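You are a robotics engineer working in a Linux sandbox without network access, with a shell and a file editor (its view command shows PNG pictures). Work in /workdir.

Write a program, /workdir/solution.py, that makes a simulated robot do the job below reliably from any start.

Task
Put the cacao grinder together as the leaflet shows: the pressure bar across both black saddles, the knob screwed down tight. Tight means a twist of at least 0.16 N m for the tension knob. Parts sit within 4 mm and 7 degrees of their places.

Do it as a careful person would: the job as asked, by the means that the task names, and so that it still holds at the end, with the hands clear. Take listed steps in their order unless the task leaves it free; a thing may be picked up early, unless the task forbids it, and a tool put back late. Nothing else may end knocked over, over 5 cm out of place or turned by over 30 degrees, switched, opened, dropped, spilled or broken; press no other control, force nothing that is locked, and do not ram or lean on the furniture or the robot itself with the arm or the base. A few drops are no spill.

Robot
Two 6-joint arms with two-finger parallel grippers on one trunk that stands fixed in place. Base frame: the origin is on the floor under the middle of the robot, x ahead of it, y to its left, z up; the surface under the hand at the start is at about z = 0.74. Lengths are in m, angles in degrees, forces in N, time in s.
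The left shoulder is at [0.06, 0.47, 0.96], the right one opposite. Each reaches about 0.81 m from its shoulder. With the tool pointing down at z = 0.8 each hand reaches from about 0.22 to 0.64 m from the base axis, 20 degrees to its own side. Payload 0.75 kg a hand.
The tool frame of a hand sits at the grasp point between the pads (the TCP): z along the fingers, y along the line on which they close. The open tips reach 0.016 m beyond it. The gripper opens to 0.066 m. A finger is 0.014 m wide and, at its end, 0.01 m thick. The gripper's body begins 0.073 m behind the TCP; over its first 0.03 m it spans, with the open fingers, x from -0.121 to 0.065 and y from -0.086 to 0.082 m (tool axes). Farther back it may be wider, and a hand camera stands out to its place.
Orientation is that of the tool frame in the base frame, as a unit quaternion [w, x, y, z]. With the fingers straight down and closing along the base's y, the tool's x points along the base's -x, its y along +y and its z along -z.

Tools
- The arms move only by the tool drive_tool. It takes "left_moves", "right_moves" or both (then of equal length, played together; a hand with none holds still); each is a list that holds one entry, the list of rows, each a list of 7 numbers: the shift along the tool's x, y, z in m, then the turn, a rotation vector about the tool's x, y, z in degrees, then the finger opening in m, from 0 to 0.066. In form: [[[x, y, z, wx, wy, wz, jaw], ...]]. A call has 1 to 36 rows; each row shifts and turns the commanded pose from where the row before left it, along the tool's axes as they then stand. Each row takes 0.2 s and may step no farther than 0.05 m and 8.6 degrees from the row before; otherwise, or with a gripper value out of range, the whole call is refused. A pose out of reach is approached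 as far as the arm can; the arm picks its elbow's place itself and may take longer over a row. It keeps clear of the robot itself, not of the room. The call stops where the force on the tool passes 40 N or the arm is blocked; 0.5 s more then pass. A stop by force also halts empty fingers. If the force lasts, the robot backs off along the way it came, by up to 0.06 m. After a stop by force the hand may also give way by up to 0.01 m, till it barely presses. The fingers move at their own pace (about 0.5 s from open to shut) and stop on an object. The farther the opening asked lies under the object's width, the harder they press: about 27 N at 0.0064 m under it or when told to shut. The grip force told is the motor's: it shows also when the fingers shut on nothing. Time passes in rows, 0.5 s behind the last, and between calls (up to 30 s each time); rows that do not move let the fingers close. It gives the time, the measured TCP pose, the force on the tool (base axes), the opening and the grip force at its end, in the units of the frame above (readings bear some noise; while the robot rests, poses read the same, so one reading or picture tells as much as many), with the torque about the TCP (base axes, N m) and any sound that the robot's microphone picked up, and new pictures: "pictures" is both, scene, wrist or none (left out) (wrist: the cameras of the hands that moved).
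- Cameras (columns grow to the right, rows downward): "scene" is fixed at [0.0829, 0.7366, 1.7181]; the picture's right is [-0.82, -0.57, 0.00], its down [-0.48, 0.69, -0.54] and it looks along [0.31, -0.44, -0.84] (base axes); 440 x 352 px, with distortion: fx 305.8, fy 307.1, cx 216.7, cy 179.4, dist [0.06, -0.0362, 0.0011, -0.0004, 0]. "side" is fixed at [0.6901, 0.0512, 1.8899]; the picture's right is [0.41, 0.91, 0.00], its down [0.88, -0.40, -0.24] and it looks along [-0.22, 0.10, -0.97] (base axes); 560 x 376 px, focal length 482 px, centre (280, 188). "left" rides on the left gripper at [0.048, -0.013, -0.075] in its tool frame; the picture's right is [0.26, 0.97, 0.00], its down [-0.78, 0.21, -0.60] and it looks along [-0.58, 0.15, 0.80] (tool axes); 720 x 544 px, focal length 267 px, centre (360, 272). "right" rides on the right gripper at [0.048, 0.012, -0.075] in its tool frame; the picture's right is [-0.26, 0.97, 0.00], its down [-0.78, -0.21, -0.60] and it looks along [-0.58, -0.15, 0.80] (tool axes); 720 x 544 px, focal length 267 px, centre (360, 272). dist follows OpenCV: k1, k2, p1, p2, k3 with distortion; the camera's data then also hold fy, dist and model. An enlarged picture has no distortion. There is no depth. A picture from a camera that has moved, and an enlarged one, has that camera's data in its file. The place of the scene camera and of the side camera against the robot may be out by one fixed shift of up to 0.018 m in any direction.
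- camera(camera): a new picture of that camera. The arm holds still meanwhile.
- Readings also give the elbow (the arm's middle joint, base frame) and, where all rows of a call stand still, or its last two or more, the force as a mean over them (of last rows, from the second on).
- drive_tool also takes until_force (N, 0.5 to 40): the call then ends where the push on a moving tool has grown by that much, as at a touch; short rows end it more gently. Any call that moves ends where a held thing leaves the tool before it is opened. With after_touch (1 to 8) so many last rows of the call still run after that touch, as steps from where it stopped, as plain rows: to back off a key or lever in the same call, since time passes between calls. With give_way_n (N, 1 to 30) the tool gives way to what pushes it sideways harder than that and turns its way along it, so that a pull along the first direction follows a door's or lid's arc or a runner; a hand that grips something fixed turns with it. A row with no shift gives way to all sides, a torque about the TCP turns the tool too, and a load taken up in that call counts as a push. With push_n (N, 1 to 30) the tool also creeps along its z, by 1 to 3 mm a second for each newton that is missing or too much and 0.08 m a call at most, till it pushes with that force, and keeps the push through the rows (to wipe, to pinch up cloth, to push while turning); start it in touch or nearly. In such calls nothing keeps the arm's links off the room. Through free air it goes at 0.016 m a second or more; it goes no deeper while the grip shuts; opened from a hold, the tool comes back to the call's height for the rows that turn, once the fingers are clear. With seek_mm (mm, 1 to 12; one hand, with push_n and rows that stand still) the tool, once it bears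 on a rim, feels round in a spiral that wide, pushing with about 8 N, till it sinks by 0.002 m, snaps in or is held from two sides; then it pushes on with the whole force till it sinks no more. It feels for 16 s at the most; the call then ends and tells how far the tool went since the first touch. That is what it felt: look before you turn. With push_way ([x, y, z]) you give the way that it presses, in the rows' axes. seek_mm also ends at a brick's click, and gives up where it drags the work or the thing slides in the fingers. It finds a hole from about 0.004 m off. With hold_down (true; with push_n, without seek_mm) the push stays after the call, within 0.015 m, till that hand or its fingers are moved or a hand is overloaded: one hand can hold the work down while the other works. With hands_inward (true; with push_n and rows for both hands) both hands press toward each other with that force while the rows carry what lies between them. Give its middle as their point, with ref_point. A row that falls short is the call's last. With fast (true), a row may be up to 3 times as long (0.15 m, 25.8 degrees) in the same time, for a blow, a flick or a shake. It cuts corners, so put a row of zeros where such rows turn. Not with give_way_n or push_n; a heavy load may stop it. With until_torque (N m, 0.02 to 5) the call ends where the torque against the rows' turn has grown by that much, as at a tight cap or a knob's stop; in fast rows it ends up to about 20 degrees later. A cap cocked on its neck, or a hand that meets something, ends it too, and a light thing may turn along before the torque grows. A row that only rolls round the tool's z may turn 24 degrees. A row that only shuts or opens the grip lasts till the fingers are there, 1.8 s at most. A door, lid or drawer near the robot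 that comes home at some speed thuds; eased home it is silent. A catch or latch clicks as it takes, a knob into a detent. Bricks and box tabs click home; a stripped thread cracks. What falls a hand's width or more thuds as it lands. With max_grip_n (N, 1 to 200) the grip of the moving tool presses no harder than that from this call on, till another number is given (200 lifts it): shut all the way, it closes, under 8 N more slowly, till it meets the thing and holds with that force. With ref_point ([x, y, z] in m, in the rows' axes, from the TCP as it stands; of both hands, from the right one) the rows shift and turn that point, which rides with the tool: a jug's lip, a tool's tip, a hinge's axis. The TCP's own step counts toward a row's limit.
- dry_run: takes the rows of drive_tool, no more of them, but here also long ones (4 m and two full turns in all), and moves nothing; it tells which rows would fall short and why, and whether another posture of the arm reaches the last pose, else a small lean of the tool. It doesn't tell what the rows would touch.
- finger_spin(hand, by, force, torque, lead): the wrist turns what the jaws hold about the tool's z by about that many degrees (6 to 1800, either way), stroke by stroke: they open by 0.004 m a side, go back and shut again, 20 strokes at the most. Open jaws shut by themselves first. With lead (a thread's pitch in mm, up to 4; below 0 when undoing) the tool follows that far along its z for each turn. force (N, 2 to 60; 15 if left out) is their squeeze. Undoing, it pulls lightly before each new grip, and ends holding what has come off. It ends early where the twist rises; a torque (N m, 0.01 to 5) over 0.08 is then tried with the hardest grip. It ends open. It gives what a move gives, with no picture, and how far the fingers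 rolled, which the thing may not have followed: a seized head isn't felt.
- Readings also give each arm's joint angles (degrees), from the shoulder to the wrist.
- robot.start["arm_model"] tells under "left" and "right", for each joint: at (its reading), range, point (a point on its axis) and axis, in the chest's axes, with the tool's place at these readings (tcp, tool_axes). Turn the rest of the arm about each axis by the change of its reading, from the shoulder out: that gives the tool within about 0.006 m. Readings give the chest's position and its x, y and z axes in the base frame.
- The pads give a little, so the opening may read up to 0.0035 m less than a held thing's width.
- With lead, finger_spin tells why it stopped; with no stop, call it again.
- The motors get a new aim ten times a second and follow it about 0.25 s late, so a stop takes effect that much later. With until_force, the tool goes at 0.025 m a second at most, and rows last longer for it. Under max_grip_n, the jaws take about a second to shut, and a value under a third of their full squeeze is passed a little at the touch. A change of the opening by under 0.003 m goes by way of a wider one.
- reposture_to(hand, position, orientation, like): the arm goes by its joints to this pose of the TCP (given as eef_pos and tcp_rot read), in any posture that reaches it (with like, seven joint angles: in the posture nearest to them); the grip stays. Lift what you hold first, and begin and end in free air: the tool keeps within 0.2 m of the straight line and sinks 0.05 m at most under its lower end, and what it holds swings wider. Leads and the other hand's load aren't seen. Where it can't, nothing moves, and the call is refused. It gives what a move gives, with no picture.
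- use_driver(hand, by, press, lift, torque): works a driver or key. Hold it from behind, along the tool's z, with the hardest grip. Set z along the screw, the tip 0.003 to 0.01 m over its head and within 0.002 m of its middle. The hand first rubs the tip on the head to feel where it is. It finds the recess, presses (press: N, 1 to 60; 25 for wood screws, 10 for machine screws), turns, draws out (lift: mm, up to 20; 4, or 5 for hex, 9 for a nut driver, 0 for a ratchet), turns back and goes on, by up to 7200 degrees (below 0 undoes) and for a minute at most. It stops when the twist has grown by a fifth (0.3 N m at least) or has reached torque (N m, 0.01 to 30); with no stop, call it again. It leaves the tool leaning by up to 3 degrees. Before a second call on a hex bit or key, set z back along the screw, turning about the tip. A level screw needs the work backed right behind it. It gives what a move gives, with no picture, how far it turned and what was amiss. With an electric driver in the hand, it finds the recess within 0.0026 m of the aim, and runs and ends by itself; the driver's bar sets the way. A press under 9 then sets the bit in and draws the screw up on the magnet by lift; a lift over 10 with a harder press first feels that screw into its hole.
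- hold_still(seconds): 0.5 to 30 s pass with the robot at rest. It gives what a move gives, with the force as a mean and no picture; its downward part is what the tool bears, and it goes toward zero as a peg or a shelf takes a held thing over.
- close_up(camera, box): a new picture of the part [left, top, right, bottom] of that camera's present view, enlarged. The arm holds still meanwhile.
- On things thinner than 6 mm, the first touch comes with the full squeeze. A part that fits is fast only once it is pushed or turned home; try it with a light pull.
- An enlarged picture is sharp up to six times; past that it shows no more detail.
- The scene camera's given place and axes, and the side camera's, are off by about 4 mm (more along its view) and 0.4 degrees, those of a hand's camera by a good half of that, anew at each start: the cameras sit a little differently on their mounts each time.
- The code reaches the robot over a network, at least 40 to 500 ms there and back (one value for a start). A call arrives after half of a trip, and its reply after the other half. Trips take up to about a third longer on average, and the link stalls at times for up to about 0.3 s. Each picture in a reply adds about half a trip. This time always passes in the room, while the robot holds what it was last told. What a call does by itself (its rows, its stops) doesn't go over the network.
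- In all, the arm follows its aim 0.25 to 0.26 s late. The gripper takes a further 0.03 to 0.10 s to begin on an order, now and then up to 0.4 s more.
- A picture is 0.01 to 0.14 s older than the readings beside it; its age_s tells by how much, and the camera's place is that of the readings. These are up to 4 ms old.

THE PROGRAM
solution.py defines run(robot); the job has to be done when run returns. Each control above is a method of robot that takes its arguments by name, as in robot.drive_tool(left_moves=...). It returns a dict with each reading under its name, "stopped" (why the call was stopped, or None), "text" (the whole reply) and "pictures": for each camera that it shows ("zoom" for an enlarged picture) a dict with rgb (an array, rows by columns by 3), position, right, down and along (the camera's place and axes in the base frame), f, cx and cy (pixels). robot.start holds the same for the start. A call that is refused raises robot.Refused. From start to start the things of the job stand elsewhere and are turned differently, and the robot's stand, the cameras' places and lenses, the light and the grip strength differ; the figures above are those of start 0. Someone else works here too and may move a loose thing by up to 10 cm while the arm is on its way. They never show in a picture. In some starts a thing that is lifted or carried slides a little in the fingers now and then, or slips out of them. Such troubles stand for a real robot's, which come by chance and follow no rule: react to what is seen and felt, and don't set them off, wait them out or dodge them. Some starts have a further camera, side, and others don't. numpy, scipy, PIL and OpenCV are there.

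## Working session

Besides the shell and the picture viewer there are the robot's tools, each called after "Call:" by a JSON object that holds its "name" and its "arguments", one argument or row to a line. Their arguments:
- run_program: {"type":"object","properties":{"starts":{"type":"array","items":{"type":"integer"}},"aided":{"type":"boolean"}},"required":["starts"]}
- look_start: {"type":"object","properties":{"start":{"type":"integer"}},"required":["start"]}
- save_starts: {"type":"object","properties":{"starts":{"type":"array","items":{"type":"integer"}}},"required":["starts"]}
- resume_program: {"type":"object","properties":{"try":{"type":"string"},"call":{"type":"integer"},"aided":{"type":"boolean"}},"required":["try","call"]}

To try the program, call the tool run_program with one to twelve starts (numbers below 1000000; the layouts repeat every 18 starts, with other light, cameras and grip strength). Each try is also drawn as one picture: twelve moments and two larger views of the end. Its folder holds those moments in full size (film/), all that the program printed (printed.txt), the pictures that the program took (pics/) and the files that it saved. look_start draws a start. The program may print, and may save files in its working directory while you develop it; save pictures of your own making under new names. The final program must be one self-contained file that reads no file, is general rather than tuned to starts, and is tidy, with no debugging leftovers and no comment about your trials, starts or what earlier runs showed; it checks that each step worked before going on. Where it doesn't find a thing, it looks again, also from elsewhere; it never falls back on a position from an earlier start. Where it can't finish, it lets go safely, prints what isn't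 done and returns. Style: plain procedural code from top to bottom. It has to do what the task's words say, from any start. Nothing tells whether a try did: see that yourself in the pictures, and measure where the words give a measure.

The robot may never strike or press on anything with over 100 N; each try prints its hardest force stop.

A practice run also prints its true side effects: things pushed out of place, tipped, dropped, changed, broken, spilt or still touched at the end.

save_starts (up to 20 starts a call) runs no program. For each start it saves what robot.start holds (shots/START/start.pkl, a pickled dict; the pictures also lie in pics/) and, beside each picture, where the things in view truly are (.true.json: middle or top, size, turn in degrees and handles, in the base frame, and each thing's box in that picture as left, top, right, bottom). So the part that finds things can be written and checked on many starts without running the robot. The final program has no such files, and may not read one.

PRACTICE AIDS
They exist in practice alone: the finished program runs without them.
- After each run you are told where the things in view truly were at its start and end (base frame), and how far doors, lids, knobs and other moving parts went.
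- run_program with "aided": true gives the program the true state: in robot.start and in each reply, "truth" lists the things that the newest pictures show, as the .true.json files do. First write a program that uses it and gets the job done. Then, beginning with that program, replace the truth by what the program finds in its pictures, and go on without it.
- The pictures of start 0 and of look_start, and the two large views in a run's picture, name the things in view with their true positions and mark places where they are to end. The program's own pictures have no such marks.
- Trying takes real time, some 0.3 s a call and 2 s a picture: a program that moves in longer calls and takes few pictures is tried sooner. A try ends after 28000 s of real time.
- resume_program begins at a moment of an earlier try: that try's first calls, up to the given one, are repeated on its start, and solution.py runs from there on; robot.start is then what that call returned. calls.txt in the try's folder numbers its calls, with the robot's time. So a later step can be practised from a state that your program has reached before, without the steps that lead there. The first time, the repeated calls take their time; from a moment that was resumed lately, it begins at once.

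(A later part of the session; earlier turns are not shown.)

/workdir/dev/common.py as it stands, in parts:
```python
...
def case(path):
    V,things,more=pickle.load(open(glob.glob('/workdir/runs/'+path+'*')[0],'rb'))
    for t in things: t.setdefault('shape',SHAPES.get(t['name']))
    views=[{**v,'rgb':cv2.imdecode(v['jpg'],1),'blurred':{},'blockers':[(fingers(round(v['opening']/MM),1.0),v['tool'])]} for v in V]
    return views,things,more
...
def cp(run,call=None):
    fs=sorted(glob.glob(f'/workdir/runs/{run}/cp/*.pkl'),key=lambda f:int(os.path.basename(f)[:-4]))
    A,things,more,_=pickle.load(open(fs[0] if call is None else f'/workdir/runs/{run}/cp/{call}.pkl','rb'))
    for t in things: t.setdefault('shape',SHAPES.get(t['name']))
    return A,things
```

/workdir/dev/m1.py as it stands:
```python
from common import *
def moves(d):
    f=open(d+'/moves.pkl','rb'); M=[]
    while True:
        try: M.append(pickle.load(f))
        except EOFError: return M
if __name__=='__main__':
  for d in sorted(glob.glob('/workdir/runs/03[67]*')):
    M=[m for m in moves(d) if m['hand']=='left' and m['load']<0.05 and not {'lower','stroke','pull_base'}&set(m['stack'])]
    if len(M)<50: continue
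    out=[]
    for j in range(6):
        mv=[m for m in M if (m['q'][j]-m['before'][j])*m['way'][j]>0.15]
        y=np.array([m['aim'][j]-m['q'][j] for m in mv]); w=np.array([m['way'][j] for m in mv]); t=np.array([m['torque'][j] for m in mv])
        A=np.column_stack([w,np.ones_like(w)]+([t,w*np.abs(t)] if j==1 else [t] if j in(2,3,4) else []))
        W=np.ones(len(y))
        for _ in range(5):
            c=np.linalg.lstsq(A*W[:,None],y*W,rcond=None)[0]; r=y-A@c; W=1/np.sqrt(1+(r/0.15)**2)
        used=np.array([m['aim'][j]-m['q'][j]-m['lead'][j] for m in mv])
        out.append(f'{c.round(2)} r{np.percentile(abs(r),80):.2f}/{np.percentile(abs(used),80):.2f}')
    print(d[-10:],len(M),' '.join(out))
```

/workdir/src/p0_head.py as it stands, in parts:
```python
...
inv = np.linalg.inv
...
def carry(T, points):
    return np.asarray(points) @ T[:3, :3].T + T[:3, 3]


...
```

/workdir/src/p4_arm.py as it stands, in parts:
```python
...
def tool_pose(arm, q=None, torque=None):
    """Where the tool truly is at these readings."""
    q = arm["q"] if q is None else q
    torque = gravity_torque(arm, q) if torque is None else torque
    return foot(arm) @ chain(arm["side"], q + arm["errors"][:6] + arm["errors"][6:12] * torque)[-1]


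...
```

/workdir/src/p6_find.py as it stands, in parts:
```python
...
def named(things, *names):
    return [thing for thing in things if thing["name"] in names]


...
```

```bash
cd /workdir; for r in "^\[28[0-7] " "^\[3(1[89]|2[0-2]) " "^\[3(6[0-9]|7[0-6]) "; do grep -E "$r" runs/037_start7/log.txt | grep -v "refit\|lying" | cut -c1-150; echo; done; grep -E "^\[2(6[5-9]|[789][0-9]) " runs/037_start3/log.txt | grep -v "refit\|lying" | cut -c1-150 | head -40
```

```text
[280 700]    vert z 933.4 [1.8 0.5 1.7] F [29.5, -9.8, 0.5] w 51.0 lag [ 0.1 -3.6  0.2  0.1 -0.3  0.4]
[281 703]    vert z 928.4 [-0.4  0.6  1.8] F [-6.7, 2.6, -7.9] w 51.0 lag [ 0.1 -3.5  0.4 -0.1 -0.8  0.3]
[284 708]   settle [-0.4  0.6  1.9] -> [1.4 0.4 5.2] [-0.2 -0.5  0.2] 3
[285 710]    vert z 924.6 [1.6 0.1 0.3] F [24.7, -7.9, -0.1] w 51.0 lag [ 0.  -3.7  0.6  0.1 -0.5  0.2]
[286 712]    vert z 915.8 [0.8 0.5 2.5] F [-12.8, 4.5, -2.0] w 51.0 lag [ 0.  -1.8  0.5  0.2 -0.5 -0.1]
[287 714]    vert z 909.3 [ 1.5 -0.3  8.7] F [17.0, -6.1, 12.4] w 51.0 lag [ 0.  -1.7  1.4  0.  -1.1  0.1]
[287 714]   lower [ 1.7 -0.4 38.4 -0.2 -0.6  0. ] F [17.0, -6.1, 12.4]

[318 816]    vert z 932.3 [1.  0.3 0.8] F [29.6, -9.5, 0.7] w 51.2 lag [ 0.1 -3.7  0.3 -0.1 -0.3  0.2]
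[319 818]    vert z 927.3 [ 0.8  0.2 -0.1] F [28.8, -10.6, 1.1] w 51.2 lag [ 0.1 -3.7  0.1 -0.1 -0.   0.2]
[320 819]   settle [ 0.8  0.2 -0.1] -> [ 0.   0.3 -1.2] [-0.2 -0.   0.1] 1
[321 822]    vert z 917.0 [0.8 0.1 1.6] F [21.5, -8.2, 7.9] w 51.2 lag [ 0.1 -2.1  0.6 -0.1 -0.3  0.3]
[322 824]    vert z 909.6 [1.  0.1 8.9] F [-16.2, 5.4, -1.1] w 51.2 lag [ 0.  -1.2  0.5 -0.  -0.3  0.2]
[322 824]   lower [ 1.3 -0.1 40.1 -0.3 -0.8  0.2] F [-16.2, 5.4, -1.1]

[360 946]    vert z 877.5 [ 0.9 -0.9  9.1] F [8.8, -3.2, 15.4] w 51.3 lag [-0.   0.1  0.3 -0.1 -0.7  0.3]
[360 946]   lower [ 1.  -0.9  9.9 -0.2 -0.4 -0.1] F [8.8, -3.2, 15.4]
[362 964]   felt [-0.2 -1.4 12.1 -0.4 -2.4 -1.6] w 51.3
[363 967]   travel left True [-1.  -0.8  2.5] [-0.   0.1 -0.4] q [  20.   47.   40.   -2.   82. -152.]
[364 967]   hold change (tool axes) [-0.6 -0.   0.1] [-0.  -2.9  0.4] True
[365 967]   carrier cradle [-0.6  0.4 -1. ] [-0.   0.1 -1.9] True
[365 967]  over None
[366 972]    vert z 929.5 [-0.5  0.3 -3.6] F [-0.2, -0.3, -4.1] w 51.3 lag [ 0.1 -2.2 -0.6 -0.2  0.1  0.3]
[367 974]    vert z 924.5 [ 0.2  0.1 -1.2] F [14.1, -4.5, 0.2] w 51.3 lag [ 0.1 -2.1 -0.4 -0.2 -0.   0.1]
[367 974]   settle [ 0.1  0.  -1.2] -> [ 0.1  0.  -1.2] [-0.1  0.2  0. ] 0
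[368 977]    vert z 914.3 [ 0.   0.2 -0.2] F [-0.2, -0.6, 0.4] w 51.3 lag [ 0.  -0.7 -0.4 -0.1 -0.1  0.1]
[369 978]    vert z 905.1 [ 0.5 -0.1  1.2] F [5.3, -1.6, 3.2] w 51.3 lag [ 0.  -0.6 -0.3 -0.1 -0.   0.1]
[370 980]    vert z 897.2 [ 0.3 -0.3  0.7] F [3.1, -1.5, 1.8] w 51.3 lag [ 0.  -0.5 -0.3 -0.2  0.1  0.2]
[371 981]    vert z 889.0 [0.4 0.  0.9] F [4.5, -1.4, 2.4] w 51.3 lag [ 0.  -0.6  0.1 -0.1 -0.3  0.3]
[372 982]    vert z 880.9 [ 1.6 -0.4  8.1] F [13.1, -3.6, 16.5] w 51.3 lag [ 0.1 -0.2  0.6 -0.1 -0.7  0.5]
[372 982]   lower [ 1.7 -0.4 13.4 -0.2 -0.5 -0.1] F [13.1, -3.6, 16.5]
[374 1001]   felt [-0.2  0.3 14.9  0.9 -1.6  2.6] w 51.3
[375 1005]   travel left True [-0.2 -0.6 -1.3] [0.  0.1 0.2] q [  20.   45.   46.   -4.   76. -152.]
[376 1005]   hold change (tool axes) [-0.7  0.1  0.1] [-0.1 -2.1  0.9] True

[265 531]   carrier cradle [0.7 0.1 0.1] [-0.   0.2 -0.5] True
[265 531]  over None
[266 535]    vert z 930.1 [-0.8 -0.7 -2.2] F [-8.9, 9.2, -3.8] w 51.2 lag [-0.1 -0.3 -0.7  0.1  0.  -0.1]
[267 537]    vert z 925.1 [-0.9 -1.3 -1.5] F [11.6, -12.0, 0.8] w 51.2 lag [-0.1 -1.9 -0.5 -0.1 -0.  -0.1]
[270 540]   settle [-1.  -1.3 -1.5] -> [-1.1 -1.1 -1.7] [ 0.   0.1 -0.4] 3
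[271 542]    vert z 914.5 [ 0.5 -1.1  4. ] F [4.4, -2.3, 6.7] w 51.2 lag [-0.  -0.  -0.2  0.1 -0.3 -0.1]
[272 544]    vert z 909.5 [2.1 0.8 5.4] F [9.5, -6.4, 15.6] w 51.2 lag [ 0.2  0.5 -0.4  0.1 -0.  -0.1]
[272 544]   lower [ 2.3  0.7 38.7 -0.4 -0.6  0.2] F [9.5, -6.4, 15.6]
[274 561]   felt [ 2.5  0.8 29.5 -1.8 -1.6  0.4] w 51.2
[275 563]    vert z 896.6 [3.2 0.2 9.5] F [2.9, 1.7, 15.0] w 51.2 lag [ 0.2  0.4  0.2  0.2 -0.6  0.1]
[275 563]   lower [ 3.4  0.1 29.9 -0.4 -0.7  0. ] F [2.9, 1.7, 15.0]
[276 573] STOPPED drive_tool stopped in row 2 (left hand): it sank and bears again, or is held from two sides; the commanded pose is now the measured 
[277 574]   felt [-0.9  0.8 28.3 -1.6 -1.7 -0.4] w 51.2
[278 576]   travel left True [ 1.5 -1.5  6.4] [-0.3 -0.3 -0.2] q [ 44.  37.  58.   0.  86. 129.]
[279 576]   hold change (tool axes) [-1.4  0.3 -0.8] [0.  1.9 0.1] True
[280 576]   carrier cradle [-0.2 -0.  -0.3] [-0.   0.2 -0.5] True
[280 576]  over None
[281 581]    vert z 929.2 [ 0.9 -0.9 -0.2] F [1.0, -1.0, 1.7] w 51.2 lag [ 0.1 -0.4 -0.2 -0.1  0.  -0.1]
[282 584]    vert z 924.2 [ 0.6  0.1 -0.9] F [2.8, -3.1, 3.1] w 51.2 lag [ 0.  -0.4 -0.4  0.1  0.1  0.2]
[282 584]   settle [ 0.7  0.1 -0.9] -> [ 0.7  0.1 -0.9] [ 0.1 -0.1 -0.3] 0
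[283 585]    vert z 914.3 [-0.   0.5  0.8] F [1.9, -2.2, 3.5] w 51.2 lag [ 0.  -0.4  0.1  0.1 -0.5 -0.1]
[284 586]    vert z 906.1 [ 0.8 -0.1  1.4] F [0.1, -1.4, 3.5] w 51.2 lag [ 0.1 -0.3 -0.1  0.  -0.2  0.2]
[285 588]    vert z 898.5 [2.7 1.1 5.3] F [5.8, -3.4, 12.8] w 51.3 lag [ 0.3  0.1  0.1  0.  -0.3  0.2]
[286 589]    vert z 894.7 [3.  2.1 7.9] F [2.5, -0.8, 21.2] w 51.2 lag [ 0.3  0.6  0.5  0.2 -0.8 -0.2]
[286 589]   lower [ 3.2  2.  27.5 -0.2 -0.5  0.4] F [2.5, -0.8, 21.2]
[288 606]   felt [-1.4  2.2 27.  -0.9 -0.8 -3.1] w 51.2
[289 610]   travel left True [-0.5 -0.5 -1.1] [ 0.   0.  -0.2] q [ 44.  38.  57.  -1.  88. 129.]
[290 610]   hold change (tool axes) [-1.7  0.4 -1.1] [0.  2.5 0.9] True
[291 610]   carrier cradle [ 0.4 -0.   0.4] [-0.1 -0.1 -0.4] True
[291 610]  over None
[292 613]    vert z 928.6 [-0.9  0.4 -2.2] F [-2.6, 1.1, 0.1] w 51.2 lag [ 0.1 -0.4 -0.8 -0.2  0.4  0.1]
[293 615]    vert z 923.6 [-0.3 -0.4  1.5] F [0.3, -0.8, -2.7] w 51.2 lag [ 0.1 -1.7 -0.3 -0.2 -0.   0.2]
[293 615]   settle [-0.3 -0.5  1.5] -> [-0.3 -0.5  1.5] [-0.1  0.2 -0.1] 0
[294 616]    vert z 916.1 [ 0.8 -1.2  1.7] F [2.5, -2.4, 2.7] w 51.2 lag [-0.  -0.4 -0.   0.1 -0.   0.1]
[295 618]    vert z 908.8 [ 0.  -0.8  0. ] F [1.3, -1.4, 2.5] w 51.2 lag [-0.  -0.4 -0.  -0.   0.  -0. ]
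[296 619]    vert z 899.8 [1.9 0.1 4.6] F [8.2, -5.9, 13.7] w 51.2 lag [ 0.2 -0.2  0.5 -0.  -0.4  0. ]
[297 620]    vert z 895.4 [2.5 2.  6. ] F [8.6, -6.2, 18.3] w 51.4 lag [ 0.3  0.1  0.7  0.2 -0.8  0.1]
[297 620]   lower [ 2.6  2.  26.8 -0.  -0.3  0.1] F [8.6, -6.2, 18.3]
[299 638]   felt [ 2.7  3.  24.1  0.2  0.  -0.8] w 51.5
[299 638] LAY DOWN
```

```bash
cd /workdir/runs; python - <<'E'
import cv2,glob,numpy as np
F=[glob.glob(f'037_start{s}/ov/{c}_*hold*.jpg')[0] for s,c in ((7,294),(7,364),(7,376),(3,264),(3,279),(3,290))]
I=[cv2.resize(cv2.imread(f),None,fx=.66,fy=.66,interpolation=cv2.INTER_AREA) for f in F]; cv2.imwrite('/tmp/a.png',np.vstack([np.hstack(I[:3]),np.hstack(I[3:])]))
E
sed -n 60,66p ../src/p2_parts.py
```

```text
    "rest": model(block((-70, 70), (-24, 24), (0, 9))),
}
HAND_BODY = [block((-30, 20), (-84, 82), (-103, -74)), block((40, 64), (-24, 24), (-92, -68)),
             block((-119, -78), (-23, 23), (-130, -95)), block((-78, -30), (-18, 18), (-125, -103)),
             block((-42, 28), (-30, 30), (-230, -103))]
```

View /tmp/a.png

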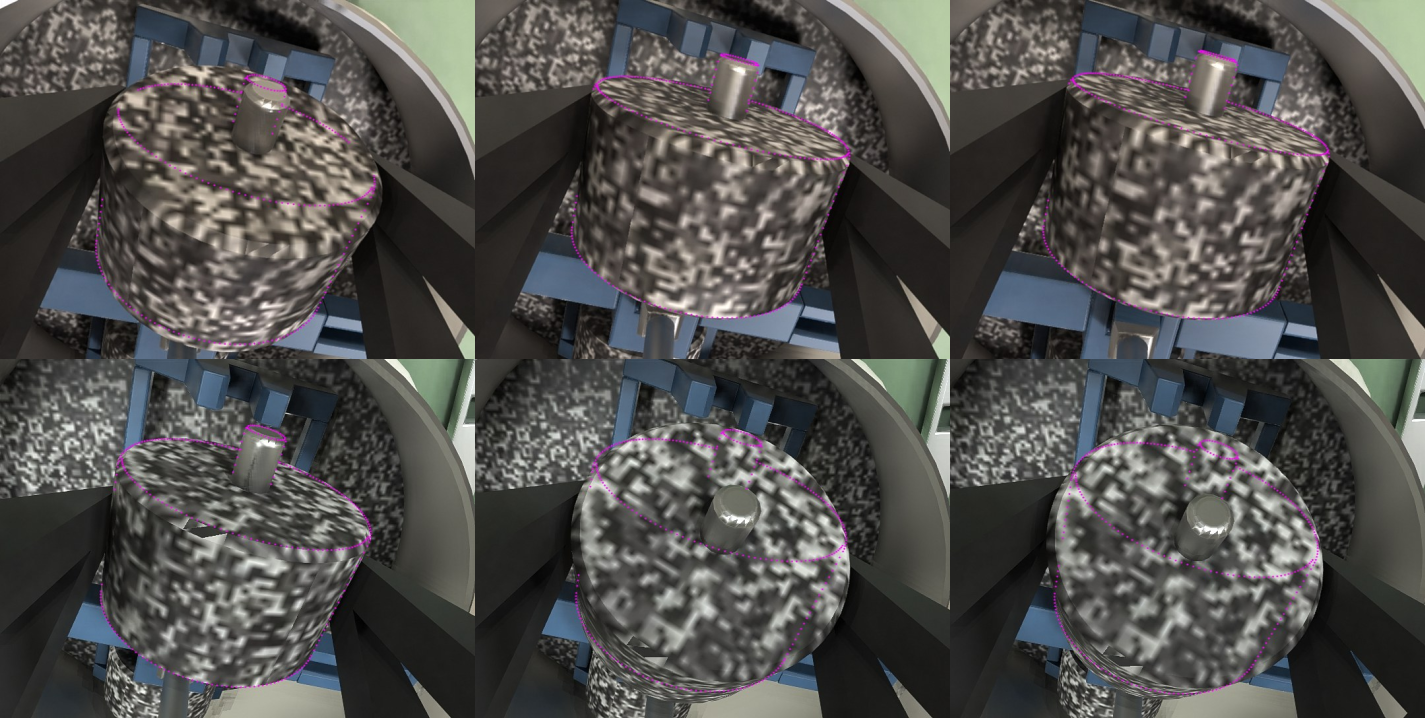

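```bash
cd /workdir/dev; cat > k5.py <<'E'
from m1 import *
arms,things=cp('037_start7',306); a=arms[0]; a['load']=0.19; base=named(things,'base')[0]
V,th,_=case('037_start7/cases/365_carrier'); cr=named(th,'cradle')[0]
for m in moves('/workdir/runs/037_start7'):
    if m['call'] in(359,360,370,371,372) or 556<m['call']<580 and 'lower' in m['stack']:
        T=tool_pose(a,m['q']); print(m['call'],(carry(inv(T),carry(cr['pose'],np.array([0,0,0.117])))*1000).round(1), round(np.degrees(np.arccos(-T[2,2]))))
E
python k5.py; grep -E "^\[5(5[4-9]|[67][0-9]|80) " ../runs/037_start7/log.txt | grep -v "refit\|lying\|jaw" | cut -c1-150; ls ../start0/pics
```

```text
359 [-38.3  -0.8 -85.7] 11
360 [-38.3  -0.7 -85.8] 11
370 [-36.2  -0.3 -76. ] 13
371 [-34.7  -0.1 -83.8] 13
372 [-34.7  -0.1 -85.3] 14
571 [-46.   -1.6 -51.1] 8
572 [-45.1  -1.3 -60.2] 8
573 [-44.3  -1.8 -68.5] 9
574 [-41.3  -1.4 -84.3] 8
575 [-41.8  -1.4 -86.1] 9
[554 1493] TROUBLE runner askew in the hand  [415, 28, 780, 8, 0.0]
[554 1493] PLAN runner left 3.1 final tilt 10 7 w 52 from [415.  31. 780.] to [622. 278. 866.] cpu 325
[555 1498]   travel left True [ 0.2 -0.9  5.7] [-0.3 -0.4  0.3] q [48. 49. 53. 12. 77. 46.]
[557 1501]    vert z 805.7 [ 0.9 -1.   1.5] F [3.5, -3.6, 2.9] w 60.8 lag [ 0.  -0.7  0.6  0.1 -0.5 -0.1]
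[557 1501]   settle [ 0.9 -1.   1.5] -> [ 0.9 -1.   1.5] [-0.2 -0.  -0. ] 0
[558 1503]    vert z 790.7 [0.4 0.2 1. ] F [4.0, -4.5, 3.9] w 60.8 lag [ 0.  -0.5  0.3  0.  -0.4  0.1]
[562 1508]   settle [0.4 0.2 2. ] -> [ 0.2 -0.4  1.2] [-0.3 -0.1 -0.1] 4
[564 1514]    vert z 850.5 [ 0.2  0.7 -0.8] F [-0.7, 0.7, -8.6] w 51.1 lag [ 0.1 -3.3 -1.5 -0.1  0.6  0.4]
[564 1514]  pick None
[566 1525]   travel left True [ 0.4 -0.3 -1. ] [ 0.1  0.1 -0. ] q [  19.   54.   27.   -1.   91. -153.]
[567 1525]   hold change (tool axes) [ 0.8 -0.4  0.3] [ 0.1 -1.9  0.1] True
[568 1525]   carrier cradle [ 1.6 -0.5  0.8] [-0.1  0.1 -0.1] True
[568 1525]  over None
[569 1529]    vert z 933.3 [ 0.3  0.3 -0.8] F [30.5, -10.4, 1.6] w 51.1 lag [ 0.  -3.6  0.1  0.1 -0.2 -0. ]
[570 1531]    vert z 928.3 [ 0.6 -0.1  0.4] F [29.5, -10.0, 1.0] w 51.1 lag [ 0.  -3.6 -0.  -0.   0.   0.1]
[570 1531]   settle [ 0.6 -0.1  0.4] -> [ 0.6 -0.1  0.4] [-0.1 -0.2 -0. ] 0
[571 1534]    vert z 919.7 [-1.1 -0.2  0.1] F [29.3, -10.9, 1.1] w 51.1 lag [-0.  -3.5 -0.1 -0.2 -0.3  0.2]
[572 1537]    vert z 910.8 [-0.7  0.1 -0.1] F [0.4, -0.4, -2.5] w 51.1 lag [-0.  -2.1  0.  -0.1 -0.4  0.3]
[573 1538]    vert z 901.7 [-0.  -0.4  0.8] F [14.5, -6.1, 2.8] w 51.1 lag [-0.  -2.2  0.3 -0.1 -0.6  0.2]
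[574 1540]    vert z 893.5 [-0.9 -0.3 -7.2] F [10.2, -3.7, 1.5] w 51.1 lag [-0.  -1.1 -0.9 -0.1  0.6  0.3]
[575 1542]    vert z 879.3 [ 0.5 -0.3  5.6] F [8.9, -3.1, 13.1] w 51.1 lag [-0.  -0.8  0.5 -0.1 -0.8  0.2]
[575 1542]   lower [ 0.6 -0.3  5.6 -0.1 -0.2 -0.1] F [8.9, -3.1, 13.1]
[576 1550] STOPPED drive_tool stopped in row 2 (left hand): it sank and bears again, or is held from two sides; the commanded pose is now the measured
[577 1551]   felt [ 1.4 -0.3 -0.  -0.4  0.3  0.1] w 51.1
[579 1555]    vert z 939.8 [-0.1  0.1  3.8] F [-24.6, 7.7, -4.8] w 61.3 lag [-0.  -0.2 -1.2  0.1  0.5 -0.1]
000_left.json
000_left.png
000_right.json
000_right.png
000_scene.json
000_scene.png
000_side.json
000_side.png
```

```bash
cd /workdir && wc -l src/*.py
```

```text
    62 src/p0_head.py
   138 src/p1_shape.py
    64 src/p2_parts.py
   210 src/p3_fit.py
   229 src/p4_arm.py
   113 src/p5_calib.py
   395 src/p6_find.py
   436 src/p7_plan.py
   526 src/p8_act.py
   264 src/p9_main.py
  2437 total
```

```bash
cd /workdir && cat src/p0_head.py src/p4_arm.py
```

```text
"""Puts the cacao grinder together, steering by the hand cameras and shape models of the parts."""
import functools
import itertools

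import cv2
import numpy as np
from scipy.spatial import ConvexHull
from scipy.spatial.transform import Rotation

cv2.setNumThreads(1)
MM = 0.001
UP = np.array([0.0, 0.0, 1.0])
inv = np.linalg.inv
norm = np.linalg.norm


# ---------------------------------------------------------------- poses

def rot(x=0.0, y=0.0, z=0.0):
    """Rotation matrix of a rotation vector in degrees."""
    return cv2.Rodrigues(np.radians([x, y, z]))[0]


def rotvec(R):
    return Rotation.from_matrix(R[:3, :3]).as_rotvec(degrees=True)


def frame(R=None, p=(0, 0, 0)):
    T = np.eye(4)
    if R is not None:
        T[:3, :3] = R
    T[:3, 3] = p
    return T


def shift(x=0.0, y=0.0, z=0.0):
    return frame(p=(x, y, z))


def turn(x=0.0, y=0.0, z=0.0):
    return frame(rot(x, y, z))


def carry(T, points):
    return np.asarray(points) @ T[:3, :3].T + T[:3, 3]


def unit(v):
    return v / np.maximum(norm(v, axis=-1, keepdims=True), 1e-12)


def gap(A, B):
    """Distance and angle between two poses."""
    return norm(A[:3, 3] - B[:3, 3]), norm(rotvec(A[:3, :3].T @ B[:3, :3]))


def swing(a, b):
    """The shortest rotation that takes direction a to direction b."""
    axis = np.cross(a, b)
    if norm(axis) < 1e-9 and np.dot(a, b) < 0:
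        axis = np.cross(a, [0.3, 0.5, 0.8])
    return rot(*unit(axis) * np.degrees(np.arctan2(norm(np.cross(a, b)), np.dot(a, b))))


# ---------------------------------------------------------------- the arms
# An arm's "errors" are what its readings don't tell: six joint offsets, six gives under gravity, and the shift and
# turn of its foot and of its camera's mount. "eye" is the camera's nominal pose in the tool frame.

SHOULDER = np.array([0.06, 0.47, 0.96])
UPPER_ARM, FOREARM, HAND = np.array([0.05958, 0.0, 0.30005]), 0.3, 0.19977
LOWEST = np.array([-170, -100, 20, -170, 10, -172])
HIGHEST = np.array([170, 69, 172, 170, 119, 172])
FRICTION, FRICTION_GROWTH = np.array([0.25, 0.7, 0.45, 0.25, 0.28, 0.36]), np.array([0, 0.06, 0, 0, 0, 0])
SAG, SCATTER = np.array([0, 0.18, 0.1, 0.5, 0.3, 0]), np.array([0.04, 0.1, 0.12, 0.1, 0.12, 0.1])
LOAD_SAG, SHOULDER_LIFT = np.array([0, 0.16, 0.14, 0.5, 0.25, 0.3]), 10.4
MASS_CENTRES = np.array([(0.02, 0, 0.2, 1), (0.1, 0, 0, 1), (0.25, 0, 0, 1), (0.045, 0, 0, 1), (-0.012, 0, -0.11, 1),
                         (0, 0, 0.02, 1)])
DOWN = np.diag([-1.0, 1.0, -1.0])
OPEN = 0.066
USUAL_ERRORS = np.r_[np.zeros(6), 0, -0.01, 0.1, 0.3, 0, -0.2, np.zeros(12)]
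ERROR_SPREADS = np.r_[1, 1, 1, 3, 2, 2, 0.01, 0.06, 0.1, 0.3, 0.3, 0.3, [5 * MM] * 3, 0.007, 0.007, 0.001,
                      [0.4 * MM] * 3, [0.006] * 3]


def chain(side, q):
    """The frames of the six joints, each turning about its own z, y, y, x, y, x; the tool's frame comes last."""
    steps = (frame(rot(z=-side * q[0]), SHOULDER * [1, side, 1]), turn(y=q[1]), frame(rot(y=q[2] - 90), UPPER_ARM),
             turn(x=-side * q[3]), frame(rot(y=q[4]), (FOREARM, 0, 0)), turn(x=-side * q[5]),
             frame(rot(y=90), (HAND, 0, 0)))
    return list(itertools.accumulate(steps, np.matmul))


def joint_axes(side, frames):
    return np.array([T[:3, k] * (1 if k == 1 else -side) for T, k in zip(frames, (2, 1, 1, 0, 1, 0))])


def jacobian(side, q, point):
    """How the point (m) and the tool's turn (degrees) change with each degree of each joint."""
    frames = chain(side, q)[:6]
    axes = joint_axes(side, frames)
    return np.hstack([np.radians(np.cross(axes, point - np.array(frames)[:, :3, 3])), axes]).T


def gravity_torque(arm, q):
    frames = np.array(chain(arm["side"], q))
    links, masses = np.array([1, 2, 3, 4, 6, 6]), np.array([0.8, 0.32, 0.41, 0.12, 0.62, arm["load"]])
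    centres = np.einsum("mij,mj->mi", frames[links, :3], MASS_CENTRES)
    levers = centres[:, None] - frames[:6, :3, 3]
    axes = joint_axes(arm["side"], frames)
    return -9.81 * masses @ ((axes[:, 0] * levers[..., 1] - axes[:, 1] * levers[..., 0]) * (np.arange(6) <= links[:, None]))


def foot(arm):
    return nudge(arm["errors"][12:18], SHOULDER * [1, arm["side"], 1])


def tool_pose(arm, q=None, torque=None):
    """Where the tool truly is at these readings."""
    q = arm["q"] if q is None else q
    torque = gravity_torque(arm, q) if torque is None else torque
    return foot(arm) @ chain(arm["side"], q + arm["errors"][:6] + arm["errors"][6:12] * torque)[-1]


def camera_mount(arm):
    return arm["eye"] @ nudge(arm["errors"][18:], np.zeros(3))


def solve(side, poses):
    """The true joint angles, elbow up, for each tool pose; not a number where it is out of reach."""
    R = poses[..., :3, :3]
    x, y, z = np.moveaxis(poses[..., :3, 3] - HAND * R[..., 2] - SHOULDER * [1, side, 1], -1, 0)
    heading, out, upper = np.arctan2(y, x), np.hypot(x, y), norm(UPPER_ARM)
    cosine = (upper ** 2 + out ** 2 + z ** 2 - FOREARM ** 2) / (2 * upper * np.hypot(out, z))
    rise = np.arctan2(z, out) + np.arccos(np.where(np.abs(cosine) < 1, cosine, np.nan))
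    dip = -np.arctan2(z - upper * np.sin(rise), out - upper * np.cos(rise))
    along = np.stack([np.cos(heading) * np.cos(dip), np.sin(heading) * np.cos(dip), -np.sin(dip)], -1)
    across = np.stack([-np.sin(heading), np.cos(heading), 0 * heading], -1)
    M = np.stack([along, across, np.cross(along, across)], -2) @ R
    shoulder = np.arctan2(UPPER_ARM[2], UPPER_ARM[0]) - rise
    return np.degrees(np.stack([-side * heading, shoulder, dip + np.pi / 2 - shoulder,
                                -side * np.arctan2(M[..., 1, 2], -M[..., 2, 2]), np.arccos(M[..., 0, 2].clip(-1, 1)),
                                -side * np.arctan2(M[..., 0, 1], -M[..., 0, 0])], -1))


def within_limits(q):
    bracket_at_forearm = (np.abs(q[..., 5]) > 120) & (q[..., 4] > 104)
    return ((q > LOWEST) & (q < HIGHEST)).all(-1) & ~bracket_at_forearm


def rough_joints(arm, poses):
    """The readings for each tool pose, leaving out the give."""
    return solve(arm["side"], inv(foot(arm)) @ poses) - arm["errors"][:6]


def joints_for(arm, T):
    """The readings at which the tool truly is at T, or None."""
    q = rough_joints(arm, T)
    return None if np.isnan(q).any() else q - arm["errors"][6:12] * gravity_torque(arm, q)


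def read_pose(arm, reply):
    w, x, y, z = reply[arm["hand"] + "_tcp_rot"]
    return frame(Rotation.from_quat([x, y, z, w]).as_matrix(), reply[arm["hand"] + "_eef_pos"])


def take_readings(arm, reply):
    """Keeps the opening and the joint angles, sharpened by the pose reading."""
    q = np.delete(np.array(reply[arm["hand"] + "_joint angles"], float), 2)
    read, reckoned = read_pose(arm, reply), chain(arm["side"], q)[-1]
    miss = np.r_[read[:3, 3] - reckoned[:3, 3], rotvec(read @ inv(reckoned))]
    weight = np.repeat([1 / (0.1 * MM), 1 / 0.04], 3)
    slopes = np.vstack([jacobian(arm["side"], q, read[:3, 3]) * weight[:, None], np.eye(6) / 0.035])
    arm["q"] = q + np.linalg.lstsq(slopes, np.r_[miss * weight, np.zeros(6)], rcond=None)[0]
    arm["opening"] = reply[arm["hand"] + "_gripper_width"]


def make_arm(robot, hand):
    arm = {"robot": robot, "hand": hand, "side": 1 if hand == "left" else -1, "errors": USUAL_ERRORS, "load": 0.0,
           "jaw": OPEN, "held": None, "way": np.zeros(6), "habit": np.zeros((3, 6)),
           "lens": make_view(robot.start["pictures"][hand])}
    take_readings(arm, robot.start)
    arm["eye"] = inv(read_pose(arm, robot.start)) @ arm["lens"]["pose"]
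    arm["aim"], arm["command"] = arm["q"], read_pose(arm, robot.start)
    return arm


def send(arm, aims, pace=1.0, rest=0, **options):
    """Runs the motors' aim through these joint angles. Tells whether it got through without a stop."""
    poses, last = [], arm["aim"]
    for aim in aims:
        count = 1
        while True:
            steps = [chain(arm["side"], q)[-1] for q in np.linspace(last, aim, count + 1)]
            longest = max(max(np.array(gap(a, b)) / [0.045, 8.0]) for a, b in zip(steps, steps[1:])) / pace
            if longest <= 1:
                break
            count = max(count + 1, int(count * longest))
        poses, last = poses + steps[1:], aim
    poses += [poses[-1] if poses else arm["command"]] * rest
    moves = [inv(a) @ b for a, b in zip([arm["command"]] + poses, poses)]
    rows = [[float(x) for x in (*move[:3, 3], *rotvec(move), arm["jaw"])] for move in moves]
    arm["aim"], arm["command"] = last, poses[-1]
    for first in range(0, len(rows), 36):
        arm["reply"] = arm["robot"].drive_tool(**{arm["hand"] + "_moves": [rows[first:first + 36]]}, **options)
        take_readings(arm, arm["reply"])
        if arm["reply"]["stopped"]:
            arm["stop"] = arm["reply"]["stopped"]
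            sync(arm, arm["q"])
            return False
    return True


def sync(arm, q):
    """Goes to these joint angles by an absolute order, after which the robot's commanded pose is known exactly."""
    T = chain(arm["side"], q + lead(arm, q, 0))[-1]
    x, y, z, w = Rotation.from_matrix(T[:3, :3]).as_quat().tolist()
    try:
        arm["reply"] = arm["robot"].reposture_to(hand=arm["hand"], position=T[:3, 3].tolist(), orientation=[w, x, y, z],
                                                 like=np.insert(q, 2, 0).tolist())
        take_readings(arm, arm["reply"])
        arm["aim"], arm["command"] = q + lead(arm, q, 0), T
    except arm["robot"].Refused:
        arm["aim"], arm["command"] = arm["q"], chain(arm["side"], arm["q"])[-1]
    arm["way"] = np.zeros(6)


def lead(arm, q, way):
    """How far the motors' aim must lie from q for each joint to get there, moving this way (0: at rest)."""
    torque = gravity_torque(arm, q)
    sag = SAG * torque + (LOAD_SAG * (torque - gravity_torque({**arm, "load": 0.0}, q)) if arm["load"] > 0.05 else 0)
    habit = arm["habit"][1] + np.where(way > 0, way * arm["habit"][2], -way * arm["habit"][0])
    return way * (FRICTION + FRICTION_GROWTH * np.abs(torque)) - sag + habit


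def overloaded(arm, q):
    """Whether the shoulder can only hold or lower the arm here, but not raise it."""
    return gravity_torque(arm, q)[1] > SHOULDER_LIFT


def learn(arm, before):
    """Improves the lead by how far from their aim the joints have come to rest, or have stayed stuck."""
    surprise = np.clip(arm["aim"] - arm["q"] - lead(arm, arm["q"], arm["way"]), -0.6, 0.6)
    surprise *= ((arm["q"] - before) * arm["way"] > 0.2) | (surprise * arm["way"] > 0)
    arm["habit"] = arm["habit"] + surprise * np.array([0.45 * (arm["way"] < 0), [0.15] * 6, 0.45 * (arm["way"] > 0)])


def follow(arm, path, pace=1.0, rest=0, free=True, **options):
    """Moves the joints through these readings, leading each by its friction."""
    aims, before, last = [], arm["q"], arm["q"]
    for q in path:
        arm["way"] = np.where(np.abs(q - last) > 0.05, np.sign(q - last), 0)
        aims.append(q + lead(arm, q, arm["way"]))
        before, last = last, q
    through = send(arm, aims, pace, rest, **options)
    if through and free:
        learn(arm, before)
    return through


def offset(arm, T, point):
    """The shift of this point of the tool, and the turn, that would take the tool to T."""
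    now = tool_pose(arm)
    return np.r_[carry(T, point) - carry(now, point), rotvec(T @ inv(now))]


def correct(arm, miss, point, tolerance):
    """Makes up for the miss in one go, with the joints that do it most surely; the others stay stuck in their friction."""
    slopes = jacobian(arm["side"], arm["q"], carry(tool_pose(arm), point)) / tolerance[:, None]
    best, heavy = (np.inf, np.zeros(6)), overloaded(arm, arm["q"])
    for used in itertools.product((0, 1), repeat=6):
        step = np.linalg.solve((slopes * used).T @ (slopes * used) + np.eye(6), (slopes * used).T @ (miss / tolerance))
        turning_back = np.sign(step) != arm["way"]
        scatter = used * SCATTER * (1 + 0.7 * turning_back)
        cost = norm(miss / tolerance - slopes @ step) ** 2 + norm(slopes * scatter) ** 2
        if any(used) and not (heavy and step[1] < 0) and cost < best[0]:
            best = cost, step
    step = best[1]
    way = np.sign(step.round(6))
    fresh = arm["q"] + step + lead(arm, arm["q"], way * 0.9)
    aim = np.where((way == arm["way"]) & (way != 0), arm["aim"] + step, fresh)
    arm["way"] = way
    return send(arm, np.linspace(arm["aim"], aim, 3)[1:])


def settle(arm, T, point, within=0.5 * MM, height=1.5 * MM, tries=6, yaw=0.7):
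    """Corrects by the readings until this point of the tool is where T puts it. Gives the distance left."""
    tolerance = np.array([within, within, height, 1.0, 1.0, yaw]) * 0.5
    for _ in range(tries):
        if norm(offset(arm, T, point) / tolerance) < 2.2 or not correct(arm, offset(arm, T, point), point, tolerance):
            break
    return norm(offset(arm, T, point)[:2])
```

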